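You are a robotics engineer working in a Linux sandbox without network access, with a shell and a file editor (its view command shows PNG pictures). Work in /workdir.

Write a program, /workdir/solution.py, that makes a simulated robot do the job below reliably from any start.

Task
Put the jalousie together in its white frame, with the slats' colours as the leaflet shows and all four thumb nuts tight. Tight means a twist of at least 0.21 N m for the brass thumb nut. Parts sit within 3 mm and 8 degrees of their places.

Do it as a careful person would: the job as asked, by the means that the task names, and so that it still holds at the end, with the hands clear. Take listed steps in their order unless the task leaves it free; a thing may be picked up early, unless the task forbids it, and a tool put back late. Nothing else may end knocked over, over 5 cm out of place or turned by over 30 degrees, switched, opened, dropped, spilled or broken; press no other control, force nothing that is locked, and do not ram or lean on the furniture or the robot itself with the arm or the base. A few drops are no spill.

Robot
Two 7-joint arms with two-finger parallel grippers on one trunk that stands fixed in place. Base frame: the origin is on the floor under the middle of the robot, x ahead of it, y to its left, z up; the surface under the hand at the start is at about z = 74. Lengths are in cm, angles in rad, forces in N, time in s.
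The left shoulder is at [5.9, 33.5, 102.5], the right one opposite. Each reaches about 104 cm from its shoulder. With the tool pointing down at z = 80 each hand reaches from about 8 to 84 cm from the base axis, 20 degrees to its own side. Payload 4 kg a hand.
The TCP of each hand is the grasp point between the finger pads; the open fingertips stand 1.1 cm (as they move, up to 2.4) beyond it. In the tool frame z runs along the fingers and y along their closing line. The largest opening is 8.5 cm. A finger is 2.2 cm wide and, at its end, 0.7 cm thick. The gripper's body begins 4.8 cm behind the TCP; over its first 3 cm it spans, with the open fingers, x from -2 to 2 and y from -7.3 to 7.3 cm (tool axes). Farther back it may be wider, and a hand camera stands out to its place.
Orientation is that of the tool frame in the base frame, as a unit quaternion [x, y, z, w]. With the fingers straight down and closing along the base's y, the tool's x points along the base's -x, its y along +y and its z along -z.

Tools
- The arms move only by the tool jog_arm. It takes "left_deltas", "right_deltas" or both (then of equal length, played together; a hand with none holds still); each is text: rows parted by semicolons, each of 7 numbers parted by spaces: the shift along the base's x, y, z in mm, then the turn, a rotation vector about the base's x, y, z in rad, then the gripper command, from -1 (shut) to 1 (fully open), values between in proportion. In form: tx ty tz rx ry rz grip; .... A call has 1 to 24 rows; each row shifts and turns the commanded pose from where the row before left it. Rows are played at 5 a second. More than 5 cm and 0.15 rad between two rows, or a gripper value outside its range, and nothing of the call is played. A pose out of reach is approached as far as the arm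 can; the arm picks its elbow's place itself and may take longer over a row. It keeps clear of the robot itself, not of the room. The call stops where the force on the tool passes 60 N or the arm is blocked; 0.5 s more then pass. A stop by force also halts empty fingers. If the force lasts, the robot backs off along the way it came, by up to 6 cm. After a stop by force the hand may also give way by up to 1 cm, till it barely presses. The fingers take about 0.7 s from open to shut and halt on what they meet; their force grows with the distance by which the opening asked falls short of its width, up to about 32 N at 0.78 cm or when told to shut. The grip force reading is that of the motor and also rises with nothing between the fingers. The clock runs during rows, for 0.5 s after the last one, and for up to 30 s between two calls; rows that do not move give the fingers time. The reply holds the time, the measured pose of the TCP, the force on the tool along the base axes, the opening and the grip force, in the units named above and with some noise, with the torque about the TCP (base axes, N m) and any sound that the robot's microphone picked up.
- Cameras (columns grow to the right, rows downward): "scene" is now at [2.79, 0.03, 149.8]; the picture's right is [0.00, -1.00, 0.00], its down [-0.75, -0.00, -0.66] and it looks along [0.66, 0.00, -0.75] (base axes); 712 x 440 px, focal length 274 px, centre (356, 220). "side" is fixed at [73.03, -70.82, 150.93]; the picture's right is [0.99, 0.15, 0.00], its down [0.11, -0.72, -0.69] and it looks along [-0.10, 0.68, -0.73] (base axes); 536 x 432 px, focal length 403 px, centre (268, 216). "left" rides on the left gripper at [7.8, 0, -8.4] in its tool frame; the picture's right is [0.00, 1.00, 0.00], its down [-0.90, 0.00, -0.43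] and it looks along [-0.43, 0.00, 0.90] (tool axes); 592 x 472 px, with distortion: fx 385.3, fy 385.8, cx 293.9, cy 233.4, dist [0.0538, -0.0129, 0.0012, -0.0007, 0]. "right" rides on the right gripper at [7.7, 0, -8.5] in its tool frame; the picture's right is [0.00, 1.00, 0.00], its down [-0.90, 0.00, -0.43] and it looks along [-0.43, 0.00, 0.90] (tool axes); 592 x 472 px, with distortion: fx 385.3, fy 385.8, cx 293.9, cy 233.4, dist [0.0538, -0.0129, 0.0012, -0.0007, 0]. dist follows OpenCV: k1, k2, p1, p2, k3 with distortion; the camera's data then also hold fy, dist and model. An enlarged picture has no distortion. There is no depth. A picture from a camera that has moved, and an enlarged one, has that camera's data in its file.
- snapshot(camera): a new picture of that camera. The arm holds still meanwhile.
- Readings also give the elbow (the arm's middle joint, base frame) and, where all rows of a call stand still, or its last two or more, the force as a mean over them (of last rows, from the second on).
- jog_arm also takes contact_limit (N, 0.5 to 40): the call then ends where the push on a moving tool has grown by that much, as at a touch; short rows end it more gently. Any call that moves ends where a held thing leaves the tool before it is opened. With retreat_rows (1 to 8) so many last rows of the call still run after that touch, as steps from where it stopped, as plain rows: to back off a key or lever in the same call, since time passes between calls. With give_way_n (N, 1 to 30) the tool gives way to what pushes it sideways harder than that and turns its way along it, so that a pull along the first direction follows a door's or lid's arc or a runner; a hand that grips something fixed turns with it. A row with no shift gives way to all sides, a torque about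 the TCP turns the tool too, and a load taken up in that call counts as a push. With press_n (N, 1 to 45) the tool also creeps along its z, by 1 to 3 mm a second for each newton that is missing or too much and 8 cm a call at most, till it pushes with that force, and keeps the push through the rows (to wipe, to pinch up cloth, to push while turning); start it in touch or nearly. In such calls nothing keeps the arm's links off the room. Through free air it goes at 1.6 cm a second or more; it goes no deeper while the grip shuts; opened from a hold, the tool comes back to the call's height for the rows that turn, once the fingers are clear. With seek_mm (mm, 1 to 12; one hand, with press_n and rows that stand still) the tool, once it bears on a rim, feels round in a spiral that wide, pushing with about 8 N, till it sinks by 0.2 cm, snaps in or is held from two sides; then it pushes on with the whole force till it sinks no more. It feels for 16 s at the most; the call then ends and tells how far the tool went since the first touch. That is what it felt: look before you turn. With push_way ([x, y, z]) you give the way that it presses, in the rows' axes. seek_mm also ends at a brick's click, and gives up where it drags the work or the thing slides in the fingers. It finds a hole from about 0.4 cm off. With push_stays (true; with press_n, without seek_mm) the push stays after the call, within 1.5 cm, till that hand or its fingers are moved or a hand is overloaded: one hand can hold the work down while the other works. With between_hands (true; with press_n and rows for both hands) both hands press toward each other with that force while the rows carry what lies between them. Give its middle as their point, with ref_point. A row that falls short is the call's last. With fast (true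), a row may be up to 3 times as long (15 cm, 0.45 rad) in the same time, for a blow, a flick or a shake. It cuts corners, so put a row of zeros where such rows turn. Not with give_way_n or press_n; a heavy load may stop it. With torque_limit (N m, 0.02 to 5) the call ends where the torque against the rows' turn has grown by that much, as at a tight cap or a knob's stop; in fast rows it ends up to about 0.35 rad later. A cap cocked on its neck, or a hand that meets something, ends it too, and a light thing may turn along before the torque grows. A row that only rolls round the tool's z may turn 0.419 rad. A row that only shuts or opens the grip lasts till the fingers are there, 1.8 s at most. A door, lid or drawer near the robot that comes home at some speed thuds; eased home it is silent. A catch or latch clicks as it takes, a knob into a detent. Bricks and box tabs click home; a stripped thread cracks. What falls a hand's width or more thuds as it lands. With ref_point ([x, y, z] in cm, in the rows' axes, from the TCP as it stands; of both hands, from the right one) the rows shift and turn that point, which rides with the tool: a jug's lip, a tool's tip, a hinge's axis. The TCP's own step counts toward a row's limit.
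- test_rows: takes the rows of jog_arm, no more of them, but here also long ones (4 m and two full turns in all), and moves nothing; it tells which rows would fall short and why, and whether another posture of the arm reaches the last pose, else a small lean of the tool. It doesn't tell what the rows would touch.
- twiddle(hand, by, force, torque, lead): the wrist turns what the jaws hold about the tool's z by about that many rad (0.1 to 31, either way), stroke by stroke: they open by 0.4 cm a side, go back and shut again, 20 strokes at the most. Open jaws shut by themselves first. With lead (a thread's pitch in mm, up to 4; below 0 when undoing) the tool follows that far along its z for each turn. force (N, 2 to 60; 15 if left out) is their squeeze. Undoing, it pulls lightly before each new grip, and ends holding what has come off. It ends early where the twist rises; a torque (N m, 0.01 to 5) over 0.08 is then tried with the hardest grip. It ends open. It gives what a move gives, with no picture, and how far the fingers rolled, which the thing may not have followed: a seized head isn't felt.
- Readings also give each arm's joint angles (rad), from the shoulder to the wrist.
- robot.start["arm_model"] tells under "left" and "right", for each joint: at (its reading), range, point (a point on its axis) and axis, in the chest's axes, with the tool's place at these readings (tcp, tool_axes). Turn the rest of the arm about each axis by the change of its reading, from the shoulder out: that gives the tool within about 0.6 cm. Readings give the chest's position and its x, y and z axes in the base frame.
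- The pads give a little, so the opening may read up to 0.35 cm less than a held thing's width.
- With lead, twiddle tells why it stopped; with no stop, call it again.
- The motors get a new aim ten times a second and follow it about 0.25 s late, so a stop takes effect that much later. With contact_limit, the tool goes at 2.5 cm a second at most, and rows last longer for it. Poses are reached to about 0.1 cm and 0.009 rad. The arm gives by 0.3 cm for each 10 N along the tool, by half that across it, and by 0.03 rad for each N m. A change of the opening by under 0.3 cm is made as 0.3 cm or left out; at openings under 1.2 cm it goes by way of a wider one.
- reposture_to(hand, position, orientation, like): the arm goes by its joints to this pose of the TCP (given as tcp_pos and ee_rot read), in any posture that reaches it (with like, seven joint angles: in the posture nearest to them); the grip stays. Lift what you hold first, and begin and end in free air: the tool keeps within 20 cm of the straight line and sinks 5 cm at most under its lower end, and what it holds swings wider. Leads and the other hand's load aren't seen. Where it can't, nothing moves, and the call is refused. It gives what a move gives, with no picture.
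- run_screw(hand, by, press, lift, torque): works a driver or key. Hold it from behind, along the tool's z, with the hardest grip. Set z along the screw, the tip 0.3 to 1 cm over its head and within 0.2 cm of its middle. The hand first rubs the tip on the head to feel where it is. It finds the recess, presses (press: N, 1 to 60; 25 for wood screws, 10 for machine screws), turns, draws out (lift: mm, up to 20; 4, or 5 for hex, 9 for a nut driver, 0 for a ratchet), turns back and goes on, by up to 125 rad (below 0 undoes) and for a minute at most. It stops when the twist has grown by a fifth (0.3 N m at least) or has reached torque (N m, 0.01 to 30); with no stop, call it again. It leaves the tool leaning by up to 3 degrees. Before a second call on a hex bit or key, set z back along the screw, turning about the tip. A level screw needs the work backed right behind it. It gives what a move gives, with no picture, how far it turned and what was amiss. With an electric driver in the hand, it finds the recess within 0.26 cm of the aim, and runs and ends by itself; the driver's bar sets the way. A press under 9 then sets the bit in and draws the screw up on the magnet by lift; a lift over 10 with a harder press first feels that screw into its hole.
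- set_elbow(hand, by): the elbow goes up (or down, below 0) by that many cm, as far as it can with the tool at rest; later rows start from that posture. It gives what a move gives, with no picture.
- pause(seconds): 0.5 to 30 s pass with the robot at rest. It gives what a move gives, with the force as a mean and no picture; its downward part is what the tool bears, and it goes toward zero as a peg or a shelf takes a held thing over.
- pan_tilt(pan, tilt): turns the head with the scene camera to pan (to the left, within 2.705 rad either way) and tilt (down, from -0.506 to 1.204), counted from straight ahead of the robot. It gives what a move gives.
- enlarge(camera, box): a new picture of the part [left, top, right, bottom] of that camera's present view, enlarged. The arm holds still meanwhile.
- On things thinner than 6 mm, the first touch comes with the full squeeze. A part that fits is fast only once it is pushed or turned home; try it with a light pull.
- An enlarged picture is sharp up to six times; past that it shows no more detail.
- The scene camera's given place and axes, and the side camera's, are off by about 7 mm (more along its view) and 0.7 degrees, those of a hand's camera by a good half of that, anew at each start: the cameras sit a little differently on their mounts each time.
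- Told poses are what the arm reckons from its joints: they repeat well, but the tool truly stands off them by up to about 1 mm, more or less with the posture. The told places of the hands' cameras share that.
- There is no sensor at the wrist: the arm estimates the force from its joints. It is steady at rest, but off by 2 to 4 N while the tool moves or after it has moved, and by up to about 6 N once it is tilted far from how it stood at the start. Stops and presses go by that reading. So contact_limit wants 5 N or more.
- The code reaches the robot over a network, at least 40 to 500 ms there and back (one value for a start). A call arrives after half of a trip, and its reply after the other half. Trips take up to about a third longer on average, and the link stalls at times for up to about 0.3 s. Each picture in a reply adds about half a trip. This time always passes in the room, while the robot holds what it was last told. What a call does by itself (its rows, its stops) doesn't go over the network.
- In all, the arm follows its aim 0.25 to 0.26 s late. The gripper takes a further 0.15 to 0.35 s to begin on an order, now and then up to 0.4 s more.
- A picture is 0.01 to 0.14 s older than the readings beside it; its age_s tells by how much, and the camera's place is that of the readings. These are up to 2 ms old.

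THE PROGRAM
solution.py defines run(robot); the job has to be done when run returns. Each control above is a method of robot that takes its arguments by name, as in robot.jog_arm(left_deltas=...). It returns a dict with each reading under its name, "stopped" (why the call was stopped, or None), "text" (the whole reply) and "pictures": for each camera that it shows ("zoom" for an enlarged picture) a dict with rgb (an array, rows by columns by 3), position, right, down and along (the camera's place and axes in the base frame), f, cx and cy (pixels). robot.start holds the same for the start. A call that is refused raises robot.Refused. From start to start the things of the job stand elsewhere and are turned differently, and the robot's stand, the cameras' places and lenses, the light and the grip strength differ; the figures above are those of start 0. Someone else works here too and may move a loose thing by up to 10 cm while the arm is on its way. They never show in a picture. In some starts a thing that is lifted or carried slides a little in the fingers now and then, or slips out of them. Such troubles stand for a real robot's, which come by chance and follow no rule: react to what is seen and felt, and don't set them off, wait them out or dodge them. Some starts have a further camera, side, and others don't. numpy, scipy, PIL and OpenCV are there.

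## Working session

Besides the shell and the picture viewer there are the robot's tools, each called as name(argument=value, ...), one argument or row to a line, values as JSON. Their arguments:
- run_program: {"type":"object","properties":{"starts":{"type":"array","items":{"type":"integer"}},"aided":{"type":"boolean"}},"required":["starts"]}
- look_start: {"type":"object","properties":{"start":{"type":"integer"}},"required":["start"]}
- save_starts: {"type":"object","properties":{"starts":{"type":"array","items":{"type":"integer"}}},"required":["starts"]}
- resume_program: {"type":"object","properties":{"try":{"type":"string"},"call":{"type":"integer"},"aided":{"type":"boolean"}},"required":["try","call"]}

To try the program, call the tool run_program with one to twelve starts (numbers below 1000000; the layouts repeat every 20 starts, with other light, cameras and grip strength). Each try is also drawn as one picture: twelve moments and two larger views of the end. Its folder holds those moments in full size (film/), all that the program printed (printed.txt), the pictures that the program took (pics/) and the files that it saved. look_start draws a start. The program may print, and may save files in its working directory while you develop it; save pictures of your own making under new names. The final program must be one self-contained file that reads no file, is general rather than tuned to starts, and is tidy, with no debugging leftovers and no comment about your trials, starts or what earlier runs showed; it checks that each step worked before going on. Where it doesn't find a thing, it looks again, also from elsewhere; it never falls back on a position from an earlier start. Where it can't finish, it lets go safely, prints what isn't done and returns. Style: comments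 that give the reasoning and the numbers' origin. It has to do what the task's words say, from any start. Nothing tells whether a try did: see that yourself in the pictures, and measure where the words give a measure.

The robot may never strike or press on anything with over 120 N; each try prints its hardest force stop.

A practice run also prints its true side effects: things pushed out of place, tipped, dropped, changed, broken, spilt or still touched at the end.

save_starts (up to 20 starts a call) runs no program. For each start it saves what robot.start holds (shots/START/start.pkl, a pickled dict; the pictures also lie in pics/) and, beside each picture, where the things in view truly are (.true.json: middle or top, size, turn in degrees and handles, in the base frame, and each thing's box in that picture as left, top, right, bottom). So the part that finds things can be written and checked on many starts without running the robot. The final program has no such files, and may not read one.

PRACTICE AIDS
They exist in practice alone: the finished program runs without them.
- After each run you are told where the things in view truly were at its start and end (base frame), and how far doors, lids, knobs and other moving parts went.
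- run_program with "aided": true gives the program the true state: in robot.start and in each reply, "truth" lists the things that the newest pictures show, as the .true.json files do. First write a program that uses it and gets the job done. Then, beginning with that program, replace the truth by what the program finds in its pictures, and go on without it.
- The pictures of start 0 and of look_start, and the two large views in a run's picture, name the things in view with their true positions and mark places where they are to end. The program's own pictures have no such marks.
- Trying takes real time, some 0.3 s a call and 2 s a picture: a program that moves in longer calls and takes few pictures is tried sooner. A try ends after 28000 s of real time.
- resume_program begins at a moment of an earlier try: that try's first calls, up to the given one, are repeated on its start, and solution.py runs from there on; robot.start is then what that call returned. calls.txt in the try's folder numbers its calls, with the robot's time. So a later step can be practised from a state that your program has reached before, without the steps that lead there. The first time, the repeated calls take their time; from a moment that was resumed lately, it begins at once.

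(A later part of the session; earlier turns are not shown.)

```bash
cd /workdir && ls && wc -l src/* && cat build.sh && cat dev/wrap.py && cat src/a_geom.py
```

```text
build.sh
dev
log.txt
mont.py
pics
runs
sh.py
shots
solution.py
src
start0
tools_dump.py
view
  242 src/a_geom.py
  251 src/b_vision.py
  271 src/c_arm.py
  153 src/d_bench.py
  272 src/e_find.py
  452 src/f_job.py
 1641 total
#!/bin/bash
# usage: build.sh            -> plain program ; build.sh 'python lines' -> with the dev wrapper
cd /workdir; cat src/[a-f]_*.py > solution.py
if [ $# -gt 0 ]; then cat dev/wrap.py >> solution.py; echo "$1" >> solution.py; fi
python3 -c "import ast;ast.parse(open('/workdir/solution.py').read())" && wc -l solution.py


# ======================================================================== dev wrapper
import pickle, time, sys, traceback, os
np.set_printoptions(precision=2, suppress=True, linewidth=200)
LOG=open('log.txt','w'); J=None; NPIC=[0]; FITS=[]; NCALL=[0]
def L(*a):
    print('%6.1f'%(J.link.last['time_s'] if J else 0),*a,file=LOG,flush=True)
def sh(t): return 'None' if t is None else '%s%s'%(t[:3,3].round(2),Rotation.from_matrix(t[:3,:3]).as_euler('xyz',degrees=True).round(1))
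def truth(kind,t):
    T=[x for x in (J.link.last.get('truth') or []) if kind in x['name']]
    if not T or t is None: return ''
    x=min(T,key=lambda x:np.linalg.norm(x['centre']-t[:3,3])); return 'TRUE %s yaw %s tilt %s err %s'%(x['centre'],x['yaw'],x['tilt'],t[:3,3]-x['centre'])
def after(cls,name,fn):
    old=getattr(cls,name)
    def new(self,*a,**k):
        t0=time.process_time(); r=old(self,*a,**k); fn(self,r,time.process_time()-t0,*a,**k); return r
    setattr(cls,name,new)
def _call(s,r,dt,control,**k):
    NCALL[0]+=1
    if control in('snapshot','enlarge'): NPIC[0]+=1
    if r.get('stopped'): L('  STOP',r['stopped'][:110])
    extra=[l for l in r['text'].split('\n') if 'sound' in l.lower() or 'heard' in l.lower()]
    if extra: L('  SOUND',extra)
after(Link,'call',_call)
after(View,'__init__',lambda s,r,dt,*a,**k:setattr(s,'n',NPIC[0]))
LASTQ=[None]
def _q(s,r,dt,t):
    LASTQ[0]=(len(FITS),[v.n for v in s.views],np.round(r,2).tolist())
    FITS.append(dict(views=[(v.n,v.pose.copy()) for v in s.views],shape=[k for k in('FRAME','SLAT_SHAPE','BATTEN_SHAPE','NUT_SHAPE') if globals()[k] is s.shape][0],t=t,q=r))
after(Fit,'quality',_q)
after(Finder,'detect',lambda s,r,dt,part,*a,**k:L('  detect',part.kind.name,sh(r),LASTQ[0],'%.1fs'%dt,truth(part.kind.name,r)))
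after(Finder,'frame_in',lambda s,r,dt,*a:L('  frame_in',sh(r),LASTQ[0]))
after(Finder,'register',lambda s,r,dt,v,*a:L('  register',step(s.frame,FITS[-1]['t'])*[1,1,1,57.3,57.3,57.3],LASTQ[0]))
after(Finder,'calibrate',lambda s,r,dt:L('CAL',sh(s.frame),{k:sh(m) for k,m in s.mounts.items()},truth('frame',s.frame)))
after(Finder,'read_leaflet',lambda s,r,dt:L('LEAFLET',r))
after(Finder,'blobs',lambda s,r,dt,v,p:L('  blobs',p.kind.name,v.n,[np.median(b,axis=0).round(0).tolist() for b in r[:8]]))
def _plan(s,r,dt,part,start,*a,**k):
    L('  plan',part.kind.name,start[:3,3].round(1),'%.1fs'%dt,r and '%s cost %.1f w %.1f grip %s skew %.0f goal %s'%(r.arm.name,r.cost,r.grip.width,sh(r.grip.tool@DOWN),apart(r.skew,np.eye(4))[1],sh(r.goal.poses[0])))
after(Bench,'plan',_plan)
def _feel(s,r,dt,t,**k): L('  feel',s.name,'short %.2f'%r,'err',step(t,s.pose)*[1,1,1,57.3,57.3,57.3],'F',s.reading('ft_force'),'q',s.reading('joint angles').round(1),truth(s.held.kind.name,s.pose@s.grasp) if s.held else '')
after(Arm,'feel',_feel)
after(Arm,'can_follow',lambda s,r,dt,p:r or L('  CANNOT FOLLOW',s.name,sh(s.aim),sh(p[-1]),s.reading('joint angles')))
after(Arm,'swing_to',lambda s,r,dt,t:np.allclose(t,s.home) or L('  SWING',s.name,sh(t),s.reading('joint angles')))
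after(Handler,'close_on',lambda s,r,dt,arm,part,plan:L('  held',arm.name,'gap',arm.gap,arm.reading('gripper_force'),truth(part.kind.name,arm.pose@arm.grasp)))
after(Handler,'check_seat',lambda s,r,dt,*a:L('  seat off %.2f'%r))
_g=Handler.gauge
def gauge(s,arm):
    b=arm.pose@arm.grasp; _g(s,arm); a=arm.pose@arm.grasp; L('  gauge',step(b,a)*[1,1,1,57.3,57.3,57.3],LASTQ[0],truth(arm.held.kind.name,a))
Handler.gauge=gauge
_pl=Arm.play
def play(s,poses,**k):
    r=_pl(s,poses,**k)
    if 'torque_limit' in k: L('  stroke',len(poses),r,'T',s.reading('torque'),'F',s.reading('ft_force'),'gap',s.gap,s.reading('gripper_force'),truth('nut',s.pose)[:46])
    elif len(poses)==3 and all(p is poses[0] for p in poses): L('  still T',s.reading('torque'),'F',s.reading('ft_force'),'gap',s.gap)
    elif not r and not k: L('  NOT ARRIVED',s.name,sh(s.pose),sh(poses[-1]),s.reading('joint angles'))
    return r
Arm.play=play
def dump(name):
    st={k:v for k,v in J.__dict__.items() if k not in('link','left','right','arms')}
    arms=[{k:v for k,v in a.__dict__.items() if k!='link'} for a in J.arms]
    def enc(o):
        if isinstance(o,Part): return dict(o.__dict__,kind=o.kind.name,_t='Part')
        if isinstance(o,Solid): return dict(o.__dict__,_t='Solid')
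        if isinstance(o,View): return dict(o.__dict__,cache={},blind=[],image=o.image.astype(np.uint8),_t='View')
        if isinstance(o,list): return [enc(x) for x in o]
        if isinstance(o,dict): return {k:enc(v) for k,v in o.items()}
        return o
    pickle.dump(enc(dict(st=st,arms=arms,call=NCALL[0],last={k:v for k,v in J.link.last.items() if k not in('pictures','arm_model')})),open(name+'.pkl','wb'))
def restore(robot,path):
    def dec(o):
        if isinstance(o,list): return [dec(x) for x in o]
        if isinstance(o,dict) and '_t' in o:
            x=object.__new__(globals()[o.pop('_t')]); x.__dict__.update(o)
            if isinstance(x,Part): x.kind={'slat':SLAT,'batten':BATTEN,'nut':NUT}[x.kind]
            if isinstance(x,View): x.image=x.image.astype(np.float32)
            return x
        if isinstance(o,dict): return {k:dec(v) for k,v in o.items()}
        return o
    d=dec(pickle.load(open(path,'rb'))); j=object.__new__(Job); j.__dict__.update(d['st']); j.link=Link(robot); j.link.last={**d['last'],**robot.start}
    j.arms=[]
    for a in d['arms']: x=object.__new__(Arm); x.__dict__.update(a); x.link=j.link; j.arms.append(x)
    j.left,j.right=j.arms; NCALL[0]=d['call']; return j
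def run(robot):
    global J
    J=restore(robot,RESUME) if RESUME else Job(robot)
    steps=list(J.steps()); todo=list(range(FIRST,len(steps))) if ONLY is None else ONLY; ok=True
    try:
        if HOOK: HOOK(J,steps)
        for i in todo:
            name,action=steps[i]; dump('s%02d'%i); L('STEP',i,name,'call',NCALL[0])
            def act():
                try: action()
                except Trouble as e: L('TROUBLE',e); raise
            if not J.attempt(name,act): ok=False; print('FAILED',name); break
        dump('end'); L('END call',NCALL[0]); J.attempt('away',J.stand_down)
    except Exception: L(traceback.format_exc()); print(traceback.format_exc()[-900:]); ok=False
    pickle.dump(FITS,open('fits.pkl','wb')); print('done' if ok else 'NOT DONE','t',J.link.last['time_s'],'pics',NPIC[0])
RESUME=None; FIRST=0; ONLY=None; HOOK=None
"""Assemble the jalousie: eight slats in the leaflet's colours, two battens, four tight nuts.

Every part is found by fitting its drawn edges to pictures. The white frame is the gauge: it
calibrates the cameras, and a held part is measured against it just before it goes in.
Lengths are in cm, angles in degrees unless named otherwise, poses are 4 x 4 matrices.
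"""
import functools
import itertools
from collections import namedtuple

import cv2
import numpy as np
from scipy import ndimage
from scipy.optimize import least_squares
from scipy.spatial.transform import Rotation

# ------------------------------------------------------------------------------------ poses

UP = np.array([0.0, 0.0, 1.0])


def pose(place=(0, 0, 0), axes=np.eye(3)):
    result = np.eye(4)
    result[:3, :3], result[:3, 3] = axes, place
    return result


def shift(x=0.0, y=0.0, z=0.0):
    return pose((x, y, z))


def turn(axis, degrees):
    return pose(axes=Rotation.from_euler(axis, degrees, degrees=True).as_matrix())


def inverse(t):
    return np.linalg.inv(t)


def apply(t, points):
    return np.asarray(points) @ t[:3, :3].T + t[:3, 3]


def moved(t, by):
    """The pose t, shifted along the base's axes."""
    return pose(by) @ t


def twist(steps):
    """Poses from rows of (shift, rotation vector in rad)."""
    steps = np.asarray(steps, float)
    flat = steps.reshape(-1, 6)
    result = np.tile(np.eye(4), (len(flat), 1, 1))
    result[:, :3, :3], result[:, :3, 3] = Rotation.from_rotvec(flat[:, 3:]).as_matrix(), flat[:, :3]
    return result.reshape(steps.shape[:-1] + (4, 4))


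def step(a, b):
    """Shift and rotation vector (rad) from pose a to pose b, along the base's axes."""
    return np.r_[b[:3, 3] - a[:3, 3], Rotation.from_matrix(b[:3, :3] @ a[:3, :3].T).as_rotvec()]


def stepped(t, by):
    return pose(t[:3, 3] + by[:3], Rotation.from_rotvec(by[3:]).as_matrix() @ t[:3, :3])


def apart(a, b):
    """Distance and angle between two poses."""
    by = step(a, b)
    return np.linalg.norm(by[:3]), np.degrees(np.linalg.norm(by[3:]))


def unit(v):
    return v / np.maximum(np.linalg.norm(v, axis=-1, keepdims=True), 1e-9)


def angle(a, b):
    return np.degrees(np.arccos(np.clip(unit(a) @ unit(b), -1, 1)))


def spread(low, high, gap):
    """Middles of the equal pieces, none longer than gap, between low and high."""
    count = max(1, int(np.ceil(abs(high - low) / gap)))
    return low + (np.arange(count) + 0.5) / count * (high - low)


# ----------------------------------------------------------------------------------- shapes

def box(x, y, z):
    """An upright prism (outline, bottom, top) from three ranges."""
    return np.array([(x[0], y[0]), (x[1], y[0]), (x[1], y[1]), (x[0], y[1])], float), min(z), max(z)


def rod(sides, radius, z, at=(0, 0)):
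    around = np.arange(sides) * 2 * np.pi / sides
    return radius * np.c_[np.cos(around), np.sin(around)] + at, min(z), max(z)


def ring(radius, centre, facing):
    """The rim of a round hole or stud, as marks (from, to, the normal of the face they lie in)."""
    corners = np.c_[rod(12, radius * 1.035, (0, 0))[0], np.zeros(12)] + centre   # 1 / cos 15 deg
    return [(a, b, facing * UP) for a, b in zip(corners, np.roll(corners, -1, 0))]


class Solid:
    """A convex body: the planes that bound it (normal . x <= offset) and a ball around it."""

    def __init__(self, normals, offsets, centre, radius):
        self.normals, self.offsets, self.centre, self.radius = normals, offsets, centre, radius

    def placed(self, t):
        normals = self.normals @ t[:3, :3].T
        return Solid(normals, self.offsets + normals @ t[:3, 3], apply(t, self.centre), self.radius)

    def distance(self, points):
        """Never more than the true distance; below zero inside."""
        return (points @ self.normals.T - self.offsets).max(-1)

    def entry(self, origin, way, shrink=0.0):
        """The multiple of way at which a ray from origin enters the body; inf if it misses."""
        room = self.offsets - shrink - origin @ self.normals.T
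        rate = way @ self.normals.T
        cross = room / np.where(np.abs(rate) < 1e-9, 1e-9, rate)
        first = np.where(rate <= -1e-9, cross, 0).max(-1)
        last = np.where(rate > -1e-9, cross, np.inf).min(-1)
        return np.where(first < last, first, np.inf)


class Shape:
    """A thing made of prisms, with sample points on its edges and faces, gap apart."""

    def __init__(self, prisms, marks=(), gap=0.5, drawn=True):
        self.solids, self.corners, lines, patches = [], np.empty((0, 3)), [], []
        for outline, bottom, top in prisms:
            low, high = (np.c_[outline, np.full(len(outline), z)] for z in (bottom, top))
            corners = np.vstack([low, high])
            centre = corners.mean(0)
            out = unit(np.cross(np.roll(low, -1, 0) - low, UP))
            out *= np.sign(out[0] @ (low[0] - centre))
            solid = Solid(np.vstack([out, UP, -UP]), np.r_[(out * low).sum(1), top, -bottom],
                          centre, np.linalg.norm(corners - centre, axis=1).max())
            self.solids.append(solid)
            self.corners = np.vstack([self.corners, corners])
            for i in range(len(outline)):
                j = (i + 1) % len(outline)
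                if drawn:       # the uprights of a round prism show only where they outline it
                    lines += [(low[i], low[j], out[i], -UP, True), (high[i], high[j], out[i], UP, True),
                              (low[i], high[i], out[i], out[i - 1], len(outline) <= 6)]
                grid = itertools.product(spread(0, 1, 1.5 * gap / np.linalg.norm(low[j] - low[i])),
                                         spread(0, top - bottom, 1.5 * gap))
                patches.append(([low[i] + s * (low[j] - low[i]) + h * UP for s, h in grid], out[i],
                                np.linalg.norm(low[j] - low[i]) * (top - bottom)))
            grid = np.array(list(itertools.product(*(spread(c.min(), c.max(), 1.5 * gap) for c in outline.T))))
            grid = grid[((grid @ out[:, :2].T) < solid.offsets[:-2]).all(1)]
            area = cv2.contourArea(outline.astype(np.float32))
            patches += [(np.c_[grid, np.full(len(grid), z)], n, area) for z, n in ((bottom, -UP), (top, UP))]
        lines += [(np.array(a, float), np.array(b, float), n, n, True) for a, b, n in marks]
        samples = []
        for a, b, one, other, sharp in lines:
            along = spread(0, 1, gap / np.linalg.norm(b - a))
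            samples += [(a + s * (b - a), (b - a) / len(along), one, other, sharp) for s in along]
        if samples:
            self.edge, self.piece, self.one, self.other, self.sharp = map(np.array, zip(*samples))
        self.face, self.facing, self.area = map(np.array, zip(*(
            (p, n, area / len(points)) for points, n, area in patches for p in points)))
        self.skin = np.vstack([self.corners, self.face] + ([self.edge] if drawn else []))

    def placed(self, t):
        return [solid.placed(t) for solid in self.solids]

    def unhidden(self, points, eyes):
        """For each eye, the points that the thing's own bulk doesn't hide."""
        free = np.ones((len(eyes), len(points)), bool)
        for solid in self.solids if len(self.solids) > 1 else ():
            free &= solid.entry(points, eyes[:, None] - points, shrink=0.02) > 1
        return free

    def edges_seen(self, eyes):
        way = unit(eyes[:, None] - self.edge)
        one, other = (way * self.one).sum(-1), (way * self.other).sum(-1)
        # An edge between two faces is skipped where one of them is a mere sliver (under 7 deg).
        outline = (one > 0) != (other > 0)
        return (outline | (self.sharp & (np.minimum(one, other) > 0.12))) & self.unhidden(self.edge, eyes)

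    def faces_seen(self, eyes):
        """For each eye, the area that each face sample shows to it."""
        facing = (unit(eyes[:, None] - self.face) * self.facing).sum(-1)
        return np.maximum(facing, 0) * self.area * self.unhidden(self.face, eyes)


# The kit's dimensions, measured in hand-camera pictures. The frame's origin is the middle of its
# top face; x runs along the slats (away from the robot), y along the battens (to the left).
FRAME_HEIGHT = 4.28
SLOT_LEAN = 35                                  # from upright; the slots run down to the left
SLOT_MOUTHS = [-10.8 + 2.7 * k for k in range(8)]   # from the right, the leaflet's order of work
STUD_X, STUD_Y, STUD_TOP = 7.4, 12.4, 2.32
SIGNS = (1, -1)


def frame_marks():
    """The frame's clear edges: the rims of its top, the slots and the studs' ends."""
    marks, run = [], np.tan(np.radians(SLOT_LEAN))
    for s in SIGNS:
        marks += [((s * 8.8, -11, 0), (s * 8.8, 11, 0), UP),
                  ((-5.5, s * 13.7, -0.08), (5.5, s * 13.7, -0.08), UP),
                  ((-5.5, s * 11.5, -0.08), (5.5, s * 11.5, -0.08), UP)]
        for y in SLOT_MOUTHS:
            marks += [((s * 6.73, y - 0.25, 0), (s * 6.73, y + 0.25, 0), UP),
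                      ((s * 5.85, y + 0.7, 0), (s * 5.85, y + 2.0, 0), UP)]
            for side in (y - 0.44, y + 0.44):
                marks += [((s * 6.0, side, 0), (s * 6.6, side, 0), UP),
                          ((s * 5.85, side + 0.6 * run, -0.6), (s * 5.85, side + 2.2 * run, -2.2), (-s, 0, 0))]
        for e in SIGNS:
            marks += ring(0.32, (s * STUD_X, e * STUD_Y, STUD_TOP), 1)
    return marks


FRAME_PRISMS = [prism for s in SIGNS for prism in (
    box((s * 5.85, s * 8.8), (-13.7, 13.7), (-FRAME_HEIGHT, 0)),
    box((-5.85, 5.85), (s * 11.5, s * 13.7), (-FRAME_HEIGHT, -0.08)),
    *(rod(8, 0.42, (0, STUD_TOP), (s * STUD_X, e * STUD_Y)) for e in SIGNS))]
FRAME = Shape(FRAME_PRISMS, frame_marks(), gap=0.3, drawn=False)
FRAME_OUTLINE = Shape(FRAME_PRISMS, [m for m in frame_marks() if abs(m[1][0] - m[0][0]) + abs(m[1][1] - m[0][1]) > 1.2
                                     and m[0][2] > -0.1], gap=1.5, drawn=False)
# Slat and batten: x is the length, z the width of a slat and the thickness of a batten.
SLAT_SHAPE = Shape([box((-6.6, 6.6), (-0.3, 0.3), (-2.0, 2.0))], gap=0.5)
BATTEN_SHAPE = Shape([box((-13.7, 13.7), (-1.4, 1.4), (-0.5, 0.5))],
                     [m for s in SIGNS for e in SIGNS for m in ring(0.5, (s * STUD_Y, 0, e * 0.5), e)], gap=0.7)
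# A nut is a hexagon (2.5 across its flats, which face y) on a round collar; z is its axis.
NUT_SHAPE = Shape([rod(6, 1.443, (-0.2, 0.9)), rod(12, 0.85, (-0.9, -0.2))],
                  [m for e in SIGNS for m in ring(0.42, (0, 0, e * 0.9), e)], gap=0.35)

# The wooden fixtures are mere obstacles: the frame's corner brackets, the slats' rack and the
# battens' tray, each from the point of the table under the middle of what it holds.
BRACKETS = Shape([prism for s in SIGNS for e in SIGNS for prism in (
    box((s * 3.9, s * 10.2), (e * 13.7, e * 15.1), (0, 1.3)),
    box((s * 8.8, s * 10.2), (e * 9.8, e * 13.7), (0, 1.3)))], gap=9, drawn=False)
RACK = Shape([box((-7.5, 7.5), (-11, 11), (0, 0.8))]
             + [box((s * 4.0, s * 5.5), (-10.9, 10.9), (0.8, 2.0)) for s in SIGNS], gap=9, drawn=False)
TRAY = Shape([box((-9.9, 9.9), (-13.5, 5.4), (0, 0.8))]
             + [box((s * 6.5, s * 7.5), (-5.1, 5.1), (0.8, 1.8)) for s in SIGNS], gap=9, drawn=False)
IN_RACK, ON_TRAY = 2.8, 2.3     # height of a waiting slat's and batten's middle over the table
```

```bash
cd /workdir && cat src/b_vision.py src/c_arm.py
```

```text
# ----------------------------------------------------------------------------------- vision

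FAR = 1000.0        # the depth of a pixel that shows no known solid


class View:
    """A picture with its camera. mount corrects the told place, in the camera's own axes."""

    def __init__(self, picture, mount=np.eye(4), blind=()):
        u, _, v = np.linalg.svd(np.c_[picture["right"], picture["down"], picture["along"]])
        self.told = pose(picture["position"], u @ v)
        self.pose = self.told @ mount
        self.focal = np.array([picture["f"], picture.get("fy") or picture["f"]], float)
        self.centre = np.array([picture["cx"], picture["cy"]]) - 0.5    # pixel corner to middle
        self.dist = picture.get("dist")
        self.image = cv2.GaussianBlur(picture["rgb"].astype(np.float32), (0, 0), 0.8)
        self.height, self.width = self.image.shape[:2]
        self.blind = list(blind)        # the robot's own solids, as they stood for this picture
        self.cache = {}

    @property
    def eye(self):
        return self.pose[:3, 3]

    def project(self, points):
        """Pixels and depths of points."""
        local = (points - self.eye) @ self.pose[:3, :3]
        depth = np.maximum(local[..., 2], 0.01)
        x, y = local[..., 0] / depth, local[..., 1] / depth
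        if self.dist is not None:
            k1, k2, p1, p2, k3 = self.dist
            r2 = np.minimum(x * x + y * y, 1.5)     # the polynomial holds inside the picture only
            gain = 1 + r2 * (k1 + r2 * (k2 + r2 * k3))
            x, y = (x * gain + 2 * p1 * x * y + p2 * (r2 + 2 * x * x),
                    y * gain + 2 * p2 * x * y + p1 * (r2 + 2 * y * y))
        return np.stack([x, y], -1) * self.focal + self.centre, depth

    def rays(self, pixels):
        """Directions through pixels, scaled to unit depth."""
        flat = (np.asarray(pixels, float) - self.centre) / self.focal
        if self.dist is not None:
            flat = cv2.undistortPoints(flat.reshape(-1, 1, 2), np.eye(3), np.array(self.dist)).reshape(flat.shape)
        return np.concatenate([flat, np.ones_like(flat[..., :1])], -1) @ self.pose[:3, :3].T

    def at_height(self, pixels, z):
        rays = self.rays(pixels)
        return self.eye + rays * ((z - self.eye[2]) / rays[..., 2:])

    def index(self, pixels):
        """Rows and columns of pixels, and which of them lie in the picture."""
        u, v = pixels[..., 0], pixels[..., 1]
        inside = (u > 2) & (u < self.width - 3) & (v > 2) & (v < self.height - 3)
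        return np.where(inside, v + 0.5, 0).astype(int), np.where(inside, u + 0.5, 0).astype(int), inside

    def scale(self, point):
        """Pixels to the cm at a point."""
        return self.focal[0] / np.linalg.norm(point - self.eye)

    def depths(self, solids):
        """The depth of the nearest solid at each pixel, worked out at every third one and widened."""
        rays = self.rays(np.stack(np.meshgrid(np.arange(1, self.width + 2, 3), np.arange(1, self.height + 2, 3)), -1))
        ways, depth = unit(rays), np.full(rays.shape[:2], FAR, np.float32)
        for solid in solids:
            to = solid.centre - self.eye
            near = ways @ to >= np.sqrt(to @ to - solid.radius ** 2) if to @ to > solid.radius ** 2 else depth > 0
            if solid.distance(self.eye) > 0:
                depth[near] = np.minimum(depth[near], solid.entry(self.eye, rays[near]))
        return cv2.erode(depth, np.ones((3, 3))).repeat(3, 0).repeat(3, 1)[:self.height, :self.width]

    def tint(self, colour):
        """From -1 to 1: how surely each pixel has the colour. Ratios keep it free of the exposure."""
        if colour not in self.cache:
            r, g, b = np.moveaxis(self.image, -1, 0) + 4
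            if colour == "teal":        # red is a fifth of green in teal, over 0.8 of it in the table
                sure = np.minimum((0.62 - r / g) / 0.1, (b / g - 0.68) / 0.08)
            elif colour == "white":     # no hue, and lighter than the picture's middle grey
                grey = self.image.mean(-1)
                sure = np.minimum((0.25 - np.abs(r - b) / g) / 0.06, (grey / np.median(grey) - 1.0) / 0.15)
            else:                       # yellow paint and brass hold less blue than wood (0.5 of red)
                sure = np.minimum((0.36 - b / r) / 0.1, (0.22 - np.abs(g / r - 0.76)) / 0.05)
            self.cache[colour] = np.clip(sure, -1, 1)
        return self.cache[colour]

    def edge_maps(self, reach):
        """For 8 directions of an edge's normal: from 0 to 1, whether one lies within reach pixels."""
        if "edges" not in self.cache:
            gx, gy = (cv2.Sobel(self.image, -1, *order, scale=1 / 8) for order in ((1, 0), (0, 1)))
            split = ((gx * gx - gy * gy) + 2j * gx * gy).mean(-1)
            power = np.abs(split)       # half strength at 3 grey levels a pixel, thrice the grain
            self.cache["edges"] = [(power / (power + 9) * np.maximum(np.cos(np.angle(split) - k * np.pi / 4), 0) ** 2)
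                                   .astype(np.float32) for k in range(8)]
        disc = cv2.getStructuringElement(cv2.MORPH_ELLIPSE, (2 * int(reach / 2) + 1,) * 2)
        return np.array([cv2.GaussianBlur(cv2.dilate(m, disc), (0, 0), max(reach / 2, 0.5)) for m in self.cache["edges"]])

    def find_edges(self, points, pieces, reach):
        """Across each drawn edge sample, the nearest strong edge: its pixel, normal, and if found."""
        start = self.project(points)[0]
        along = unit(self.project(points + 0.1 * pieces)[0] - start)
        normal = along[:, ::-1] * (-1, 1)
        offsets = np.arange(-np.ceil(reach) - 1, np.ceil(reach) + 1.1, 0.5)
        profile = 0
        for side in (-1.5, 0, 1.5):     # three lines side by side calm the grain
            grid = (start[:, None] + offsets[:, None] * normal[:, None] + side * along[:, None]).astype(np.float32)
            profile = profile + cv2.remap(self.image, grid[..., 0], grid[..., 1], cv2.INTER_LINEAR) / 3
        slope = np.sqrt(((profile[:, 2:] - profile[:, :-2]) ** 2).mean(-1))
        before, peak, after = slope[:, :-2], slope[:, 1:-1], slope[:, 2:]
        merit = ((peak >= before) & (peak > after) & (peak > 2)) * np.minimum(peak, 12) / (1 + (offsets[2:-2] / reach) ** 2)
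        best = np.arange(len(points)), merit.argmax(1)
        bend = np.minimum(before[best] - 2 * peak[best] + after[best], -1e-6)
        found = offsets[2:-2][best[1]] + 0.25 * (before[best] - after[best]) / bend
        return start + found[:, None] * normal, normal, merit[best] > 0


class Fit:
    """Matches one shape to some views. solids may hide it; twins are those of its own colour."""

    def __init__(self, views, shape, colour, solids=(), twins=()):
        self.views, self.shape, self.colour = views, shape, colour
        self.depths = [view.depths(list(solids) + view.blind) for view in views]
        # Colour that a twin accounts for is no sign of this thing.
        self.tints = [np.minimum(view.tint(colour), view.depths(twins) == FAR) for view in views]

    def look_up(self, view, depths, points):
        """Pixels of points, their rows and columns, and which of them are in plain sight."""
        pixels, depth = view.project(points)
        rows, columns, inside = view.index(pixels)
        return pixels, rows, columns, inside & (depth < depths[rows, columns] - 0.1)

    def score(self, poses, maps):
        """How well each pose (families x members) explains edges and colour; about 1 at best."""
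        shape, total = self.shape, 0
        axes, places = poses[..., :3, :3].swapaxes(-1, -2), poses[..., None, :3, 3]
        for view, depths, (edges, tint) in zip(self.views, self.depths, maps):
            eyes = np.einsum("nij,nj->ni", axes[:, 0], view.eye - places[:, 0, 0])
            seen, areas = shape.edges_seen(eyes), shape.faces_seen(eyes)
            some = seen.any(0)
            points = shape.edge[some] @ axes + places
            pixels, rows, columns, free = self.look_up(view, depths, points)
            way = view.project(points[:, :1] + shape.piece[some] @ axes[:, :1])[0] - pixels[:, :1]
            bins = np.round(np.arctan2(way[..., 1], way[..., 0]) * 8 / np.pi + 4).astype(int) % 8
            length = np.linalg.norm(way, axis=-1) / view.scale(places[0, 0, 0]) * seen[:, None, some]
            # A hidden sample counts nothing; one in sight gains only above a third of a full edge.
            total = total + (free * length * (edges[bins, rows, columns] - 0.35)).sum(-1) / self.outline
            some = areas.any(0)
            _, rows, columns, free = self.look_up(view, depths, shape.face[some] @ axes + places)
            total = total + (free * areas[:, None, some] * tint[rows, columns]).sum(-1) / shape.area.sum() * 2
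        return total / len(self.views)

    @property
    def outline(self):
        return np.linalg.norm(self.shape.piece, axis=1).sum() / 2

    def maps(self, reach, near):
        """Edge and colour maps that forgive an error of reach cm at the point near."""
        pixels = [min(reach * view.scale(near), 24) for view in self.views]
        return [(view.edge_maps(n), cv2.GaussianBlur(tint, (0, 0), max(n / 2, 0.5)))
                for view, tint, n in zip(self.views, self.tints, pixels)]

    def search(self, seeds, reach, level=False, keep=24):
        """Climb from the best seeds (families x members, reach cm apart); poses, the best first.

        With level, the thing only slides and swivels as on a table.
        """
        random = np.random.default_rng(0)
        near = seeds[..., :3, 3].mean((0, 1))
        maps = self.maps(reach, near)
        chunks = np.array_split(seeds, min(len(seeds), 1 + seeds[..., 0, 0].size // 3000))
        scores = np.concatenate([self.score(chunk, maps) for chunk in chunks])
        poses = self.distinct(seeds.reshape(-1, 4, 4), scores.ravel(), reach, keep)
        # A turn's step is sized to move the farthest corner as much as a shift's does.
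        levers = np.array([np.linalg.norm(np.delete(self.shape.corners, k, 1), axis=1).max() for k in range(3)])
        sizes = np.r_[1, 1, 0, 0, 0, 1 / levers.max()] if level else np.r_[1, 1, 1, 1 / levers]
        while reach > 0.06:
            for _ in range(3):
                steps = random.normal(size=(len(poses), 32, 6)) * sizes * reach * 0.5
                steps[:, 0] = 0
                if level:
                    steps = (steps.reshape(len(poses), -1, 3) @ poses[:, :3, :3]).reshape(steps.shape)
                tries = poses[:, None] @ twist(steps)
                scores = self.score(tries, maps)
                poses, scores = tries[np.arange(len(poses)), scores.argmax(1)], scores.max(1)
            reach *= 0.6
            poses, maps = self.distinct(poses, scores, reach, keep), self.maps(reach, near)
        return poses

    def distinct(self, poses, scores, gap, count):
        """The best poses, leaving out those that put the shape where a better one does."""
        kept, clouds = [], np.empty((0,) + self.shape.corners.shape)
        for i in np.argsort(-scores)[:40 * count]:
            corners = apply(poses[i], self.shape.corners)
            if not (np.linalg.norm(clouds[:, :, None] - corners, axis=-1).min(-1).max(-1) < gap).any():
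                kept.append(poses[i])
                clouds = np.concatenate([clouds, corners[None]])
                if len(kept) == count:
                    break
        return np.array(kept)

    def matches(self, t, reach):
        """For each view: the edge samples in sight, and where the picture has their edges."""
        for view, depths in zip(self.views, self.depths):
            points = apply(t, self.shape.edge)
            use = self.shape.edges_seen(apply(inverse(t), view.eye)[None])[0] & self.look_up(view, depths, points)[3]
            if use.any():
                yield view, self.shape.edge[use], *view.find_edges(
                    points[use], self.shape.piece[use] @ t[:3, :3].T, max(1.2, reach * view.scale(t[:3, 3])))

    def adjust(self, guess, slack, level=False, reaches=(0.2, 0.12, 0.07, 0.04)):
        """Least squares on the edges. slack: how far the guess may be off, in three shifts and three
        turns, along the thing's own axes or, with level, along the base's."""
        sizes = np.r_[slack[:3], np.radians(slack[3:])]

        def place(x):
            return stepped(guess, x * sizes) if level else guess @ twist(x * sizes)

        def misses(x):
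            gaps = self.gaps(place(x), matches)
            # Cauchy's loss at half a pixel: a wrong edge hardly pulls. The slack acts as a prior.
            return np.r_[np.sign(gaps) * np.sqrt(np.log1p((gaps / 0.5) ** 2)), x]

        best = np.zeros(6)
        for reach in reaches:
            matches = list(self.matches(place(best), reach))
            best = least_squares(misses, best, max_nfev=15).x
        return place(best)

    @staticmethod
    def gaps(t, matches):
        return np.concatenate([[]] + [((view.project(apply(t, points))[0] - found) * normal).sum(1)[ok]
                                      for view, points, found, normal, ok in matches])

    def quality(self, t):
        """The shares of edge samples in sight that meet an edge, and of face samples that have the colour."""
        met = drawn = shown = tinted = 0
        for match in self.matches(t, 0.06):
            met += (np.abs(self.gaps(t, [match])) < max(1.0, 0.05 * match[0].scale(t[:3, 3]))).sum()
            drawn += len(match[1])
        for view, depths in zip(self.views, self.depths):
            _, rows, columns, free = self.look_up(view, depths, apply(t, self.shape.face))
            areas = self.shape.faces_seen(apply(inverse(t), view.eye)[None])[0] * free
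            shown, tinted = shown + areas.sum(), tinted + areas @ (view.tint(self.colour)[rows, columns] > 0)
        # The floors keep a thing that is all but out of sight from passing.
        return met / max(drawn, 0.1 * len(self.shape.edge)), tinted / max(shown, 0.01 * self.shape.area.sum())


def grid_of(t, reach_x, reach_y, gap, yaws=(0,)):
    """Seeds round the pose t: one family for each yaw, its members shifted over a level grid."""
    shifts = [(x, y, 0, 0, 0, 0) for x in spread(-reach_x, reach_x, gap) for y in spread(-reach_y, reach_y, gap)]
    shifts.sort(key=np.linalg.norm)
    return np.array([twist(shifts) @ stepped(t, np.r_[0, 0, 0, 0, 0, np.radians(yaw)]) for yaw in yaws])


# ------------------------------------------------------------------------------------- arms

class Trouble(Exception):
    """A step went wrong; a fresh look and another try may mend it."""


DOWN = turn("x", 180)       # the tool pointing down, with its camera on the far side
WIDE = 8.5                  # the largest opening
HOVER = 7.0                 # this far back along the tool, the hand camera has a grip point mid-picture


def attitude(yaw=0, lean=0, roll=0):
    """A tool orientation; lean brings the wrist toward the robot, roll takes it to the right."""
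    return turn("z", yaw) @ turn("x", roll) @ turn("y", -lean) @ DOWN


def back(distance):
    return shift(z=-distance)


def fingertip(gap):
    """How far the tips stand beyond the TCP: 2.4 nearly shut, 1.1 wide open, on the linkage's arc."""
    return 2.38 - 1.28 * (max(gap - 1.5, 0) / 7) ** 2


@functools.lru_cache(None)
def gripper(gap):
    """The hand as boxes in the tool's axes, from its data sheet and from pictures of it."""
    tip, inner = fingertip(gap), gap / 2
    # A finger in steps from its chamfered end: half width, thickness, from and to behind the tip.
    finger = ((0.7, 0.7, 0, 0.4), (1.1, 0.75, 0.4, 2.0), (1.1, 1.4, 2.0, 3.8), (1.4, 2.4, 3.8, 4.6), (1.9, 3.4, 4.6, 6.0))
    prisms = [box((-half, half), (s * inner, s * (inner + thick)), (tip - start, tip - end))
              for half, thick, start, end in finger for s in SIGNS]
    knuckle = max(6.4, inner + 3.1)
    prisms += [box((-2, 2), (-max(5, inner + 3.1), max(5, inner + 3.1)), (tip - 6, tip - 7.2)),
               box((-2, 2), (-knuckle, knuckle), (tip - 7.2, -7.8)),
               box((-4, 4), (-6.4, 6.4), (-7.8, -10)), box((-4.6, 4.6), (-4.6, 4.6), (-10, -20)),
               box((5.8, 9.8), (-2, 2), (-6.4, -11.5)),         # the camera
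               box((-6.2, -3), (-1.7, 1.7), (-7.3, -11.5)),     # the block opposite
               box((4, 8), (-4.6, 4.6), (-14, -19))]            # the wrist's white housing
    return Shape(prisms, gap=1.0, drawn=False)


def between(a, b, shares):
    """Tool poses from a to b. Tilt and yaw blend apart, so the wrist never goes the long way round."""
    ends = []
    for t in (a, b):
        tilt = unit(np.cross(-UP, t[:3, 2])) * np.radians(angle(-UP, t[:3, 2]))
        ahead = Rotation.from_rotvec(-tilt).apply(t[:3, 0])
        ends.append(np.r_[t[:3, 3], tilt, np.arctan2(ahead[1], ahead[0])])
    blend = ends[0] + np.asarray(shares)[:, None] * (ends[1] - ends[0])
    return twist(blend[:, :6]) @ twist(blend[:, 6:] * (0, 0, 0, 0, 0, 1)) @ DOWN


def trace(corners, pace):
    """One pose for each row of a way through the corners. A still row at each keeps it from being cut."""
    poses = []
    for a, b in zip(corners, corners[1:]):
        rough = between(a, b, np.linspace(0, 1, 5))
        swept = sum(apart(*pair)[1] for pair in zip(rough, rough[1:]))
        count = int(np.ceil(max(apart(a, b)[0] / pace, swept / min(7.5, 4 * pace))))    # a row may turn 8.6 deg
        if apart(a, b)[0] + swept > 1e-3:
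            poses += [*between(a, b, np.arange(1, count + 1) / count), b]
    return poses or [corners[-1]]


class Arm:
    """One arm: its reach, its commanded pose (aim), and the part it holds (at grasp, from the tool)."""

    HOME = [0, 0.5, 0, 1.8, 0, 0.8, 0]      # joint angles with the elbow up and the wrist untwisted

    def __init__(self, link, name):
        self.link, self.name, self.side = link, name, 1 if name == "left" else -1
        model = link.robot.start["arm_model"][name]
        joints = np.array(model["point"] + [model["tcp"]]) + link.robot.start["chest position"]
        self.shoulder = joints[1]
        self.upper, self.fore, self.hand = np.linalg.norm(np.diff(joints[[1, 3, 5, 7]], axis=0), axis=1)
        self.home = pose((32, 58 * self.side, 100)) @ DOWN      # beside the work, out of the head's sight
        self.camera = inverse(self.pose) @ View(link.robot.start["pictures"][name]).told
        self.aim, self.asked = self.pose, WIDE
        self.held = self.grasp = self.width = None

    def reading(self, what):
        return np.array(self.link.last[self.name + "_" + what])

    @property
    def pose(self):
        return pose(self.reading("tcp_pos"), Rotation.from_quat(self.reading("ee_rot")).as_matrix())

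    @property
    def gap(self):
        return float(self.reading("finger_gap"))

    def solids(self):
        return gripper(round(self.gap, 1)).placed(self.pose)

    def strain(self, poses):
        """How awkward tool poses are with the elbow up: 0 at ease, 4 at a joint's limit, inf beyond reach."""
        way = poses[..., :3, 2]
        to = poses[..., :3, 3] - self.hand * way - self.shoulder
        reach = np.linalg.norm(to, axis=-1, keepdims=True)
        hinge = unit(np.cross((0, 0.15 * self.side, 1), to))
        along = np.clip((self.upper ** 2 - self.fore ** 2 + reach ** 2) / (2 * reach), -self.upper, self.upper)
        forearm = to - along * unit(to) - np.sqrt(self.upper ** 2 - along ** 2) * np.cross(unit(to), hinge)
        wrist = np.cross(forearm, way)
        bend, swing, roll = (np.degrees(np.arccos(np.clip((unit(a) * unit(b)).sum(-1), -1, 1))) for a, b in (
            (forearm, way), (hinge, wrist), (wrist, -poses[..., :3, 1])))
        reach, full = reach[..., 0], self.upper + self.fore
        # Each term is 1 where its joint is as near its end, or the wrist as near straight, as works well.
        terms = ((reach - full + 9) / 10, (36 - reach) / 10, (35 - bend) / 22, (bend - 85) / 25,
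                 (swing - 30) / 90, (roll - 30) / 120, (way[..., 2] + 0.7) / 0.35)
        return np.where(reach < full - 0.9, 4 * sum(np.maximum(term, 0) ** 2 for term in terms), np.inf)

    def rows(self, start, poses):
        steps = [step(a, b) for a, b in zip([start] + list(poses), poses)]
        return ";".join(" ".join("%.5f" % v for v in (*by[:3] * 10, *by[3:], 2 * self.asked / WIDE - 1)) for by in steps)

    def play(self, poses, **options):
        """Go through the poses, one to a row; tells whether the last was reached without a stop."""
        for first in range(0, len(poses), 24):
            batch = poses[first:first + 24]
            reply = self.link.call("jog_arm", **{self.name + "_deltas": self.rows(self.aim, batch)}, **options)
            # A row out of reach isn't reported as a stop, but like one it resets the commanded pose.
            distance, degrees = apart(self.pose, batch[-1])
            arrived = not reply["stopped"] and distance < 0.45 and degrees < 2.5
            self.aim = batch[-1] if arrived else self.pose
            if self.held and self.gap < 0.4 * self.width:
                part = self.let_go()
                part.lose()
                raise Trouble("a %s slipped out of the %s hand" % (part.kind.name, self.name))
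            if not arrived:
                return False
        return True

    def move(self, *corners, pace=4.0):
        if not self.play(trace([self.aim, *corners], pace)):
            raise Trouble("the %s arm stopped short (%s)" % (self.name, self.link.last["stopped"]))

    def toward(self, target):
        """The aim that brings the measured pose to target: the joints stick by up to a millimetre."""
        return stepped(self.aim, step(self.pose, target))

    def settle(self, target):
        for _ in range(3):
            distance, degrees = apart(self.pose, target)
            if distance < 0.035 and degrees < 0.13:
                break
            self.move(self.toward(target), pace=2.0)

    def feel(self, target, limit=7, pace=0.2):
        """Creep to target, stopping at a touch; tells how far short of it the tool is, along its way.

        The force reading wanders by 4 N, hence the limit. At 1 cm/s a stop comes 2.5 mm late: 8 N more.
        """
        way = unit(target[:3, 3] - self.pose[:3, 3])
        self.play(trace([self.aim, self.toward(target)], pace), contact_limit=limit)
        return way @ (target[:3, 3] - self.pose[:3, 3])

    def jaws(self, gap):
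        self.asked = gap
        self.play([self.aim])

    def let_go(self):
        """Book the held part as lying where the hand has it."""
        part, self.held = self.held, None
        part.pose = self.pose @ self.grasp
        return part

    def can_follow(self, poses):
        """The robot's own verdict on a way: it knows the present posture and the other arm."""
        some = [poses[i] for i in sorted(set(np.linspace(0, len(poses) - 1, 24).round().astype(int)))]
        verdict = self.link.robot.test_rows(**{self.name + "_deltas": self.rows(self.aim, some)})
        return self.name + " hand would fall short" not in verdict

    def swing_to(self, target):
        """Go by the joints, which also untwists the arm. For free air only."""
        try:
            self.link.call("reposture_to", hand=self.name, position=target[:3, 3].tolist(), like=self.HOME,
                           orientation=Rotation.from_matrix(target[:3, :3]).as_quat().tolist())
        except self.link.robot.Refused as why:
            raise Trouble("the %s arm has no way to its pose (%s)" % (self.name, why))
        self.aim = target if apart(self.pose, target)[0] < 0.45 else self.pose


class Link:
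    """The robot and its latest readings."""

    def __init__(self, robot):
        self.robot, self.last = robot, robot.start

    def call(self, control, **arguments):
        self.last = {**self.last, **getattr(self.robot, control)(**arguments)}
        return self.last


# ------------------------------------------------------------------------------------ parts

# tool: the tool's pose in the part's axes; width: what the jaws then span; opening: to get round it.
Grip = namedtuple("Grip", "tool width opening cost")
# flips: turns that leave it looking the same; turns: orientations to search from, a reach apart at
# its ends; viewing: camera distance that shows it whole; least: cm2 of its colour worth a look.
Kind = namedtuple("Kind", "name shape flips turns reach viewing least")


def bar_grip(top, sink, lean, along, width):
    """The tool over a bar's top face, with the fingertips' lowest corner sink below that face."""
    slant = np.radians(abs(lean))
    past = (sink - 0.7 * np.sin(slant)) / np.cos(slant)
    return shift(along, 0, top) @ attitude(lean=lean) @ back(fingertip(width) - past)


def turns(yaws, pitches, rolls):
    return np.array([turn("z", a) @ turn("y", b) @ turn("x", c) for a in yaws for b in pitches for c in rolls])


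BAR_FLIPS = np.array([np.eye(4)] + [turn(axis, 180) for axis in "xyz"])
SLAT = Kind("slat", SLAT_SHAPE, BAR_FLIPS,
            turns(range(0, 180, 10), (0, 12, -12, 25, -25), range(0, 180, 30)), 1.0, 25, 3.0)
BATTEN = Kind("batten", BATTEN_SHAPE, BAR_FLIPS,
              turns(range(0, 180, 6), (0, 6, -6, 13, -13), range(0, 180, 45)), 1.0, 32, 15.0)
NUT = Kind("nut", NUT_SHAPE, turns(range(0, 360, 60), [0], [0]),
           np.array([t @ turn("z", spin) for spin in (0, 20, 40) for t in [np.eye(4), DOWN, *(
               turn("z", a) @ turn("y", b) for b in range(22, 160, 22) for a in range(0, 360, 24))]]), 0.5, 19, 1.0)

# A slat is held by its top 1.3 cm: then it is 1.5 cm into its slot before the fingers near the frame.
# An opening of 1.8 leaves 6 mm to the slat and 8 mm to its neighbours in the rack.
SLOT_GRIPS = [Grip(bar_grip(2, 1.3, lean, 0, 0.6), 0.6, 1.8, abs(lean - 15) / 20) for lean in (15, 25, 5, 35)]
FACE_GRIPS = [Grip(bar_grip(2, sink, lean, along, 0.6), 0.6, 1.8, abs(lean - 15) / 20 + abs(along) / 2 + 3 * (1.3 - sink))
              for lean in (15, 0, 30, -15, 45, -30) for along in (0, 2, -2, 4, -4) for sink in (1.3, 0.8)]
# A slat that lies flat can only be taken by its edges, with the tips just off the table.
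EDGE_GRIPS = [Grip(turn("x", 90) @ bar_grip(0.3, sink, lean, along, 4.0), 4.0, opening,
                   abs(lean - 10) / 20 + abs(along) / 4 + 3 * (0.9 - sink) + (5.0 - opening))
              for lean in (0, 15, -15, 30) for along in (-2.5, 2.5, -4.5, 4.5, 0)
              for sink in (0.9, 0.5, 0.35) for opening in (5.0, 4.5)]
BATTEN_GRIPS = [Grip(bar_grip(0.5, sink, lean, along, 2.8), 2.8, 4.0, abs(lean - 20) / 30 + abs(along) / 3 + 2 * (1.2 - sink))
                for lean in (20, 10, 30, 0, 40, -15) for along in (0, -3, 3) for sink in (1.2, 0.8)]
SIDE_GRIPS = [Grip(turn("x", 90) @ bar_grip(1.4, 1.3, lean, along, 1.0), 1.0, 2.2, 2 + abs(along) / 3)
              for lean in (0, 15, 30) for along in (0, -4, 4)]


def nut_grip(lean, past, spin=0):
    """The tips end past cm beyond the middle of the flats: at 0.75 they clear the batten by 2.5 mm."""
    width = 2.887 * np.cos(np.radians(30 - abs(spin)))
    return Grip(turn("z", spin) @ shift(z=0.35) @ attitude(lean=lean) @ back(fingertip(width) - past),
                width, width + 1.2, abs(lean) / 60 + abs(spin) / 30 + 3 * (0.75 - past))


WRENCH_GRIPS = [nut_grip(lean, past) for lean in (0, 10, 20, 30, 40, 45) for past in (0.75, 0.5)]
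ANY_NUT_GRIPS = [nut_grip(lean, past, spin) for lean in range(-165, 181, 15) for past in (0.75, 0.4)
                 for spin in (0, 15, -15, 30)]


class Part:
    """A loose part. pose is None while it isn't found; sure once a hand camera has measured it."""

    def __init__(self, kind, colour):
        self.kind, self.colour = kind, colour
        self.pose = self.last_place = None
        self.sure = self.fitted = False
        self.failures = 0

    def lose(self):
        if self.pose is not None:
            self.last_place = self.pose[:3, 3]
        self.pose, self.sure = None, False

    def nearest_flip(self, t, like):
        """The pose t, relabelled by the part's symmetry to be nearest to like."""
        return min(t @ self.kind.flips, key=lambda flipped: apart(flipped, like)[1])
```

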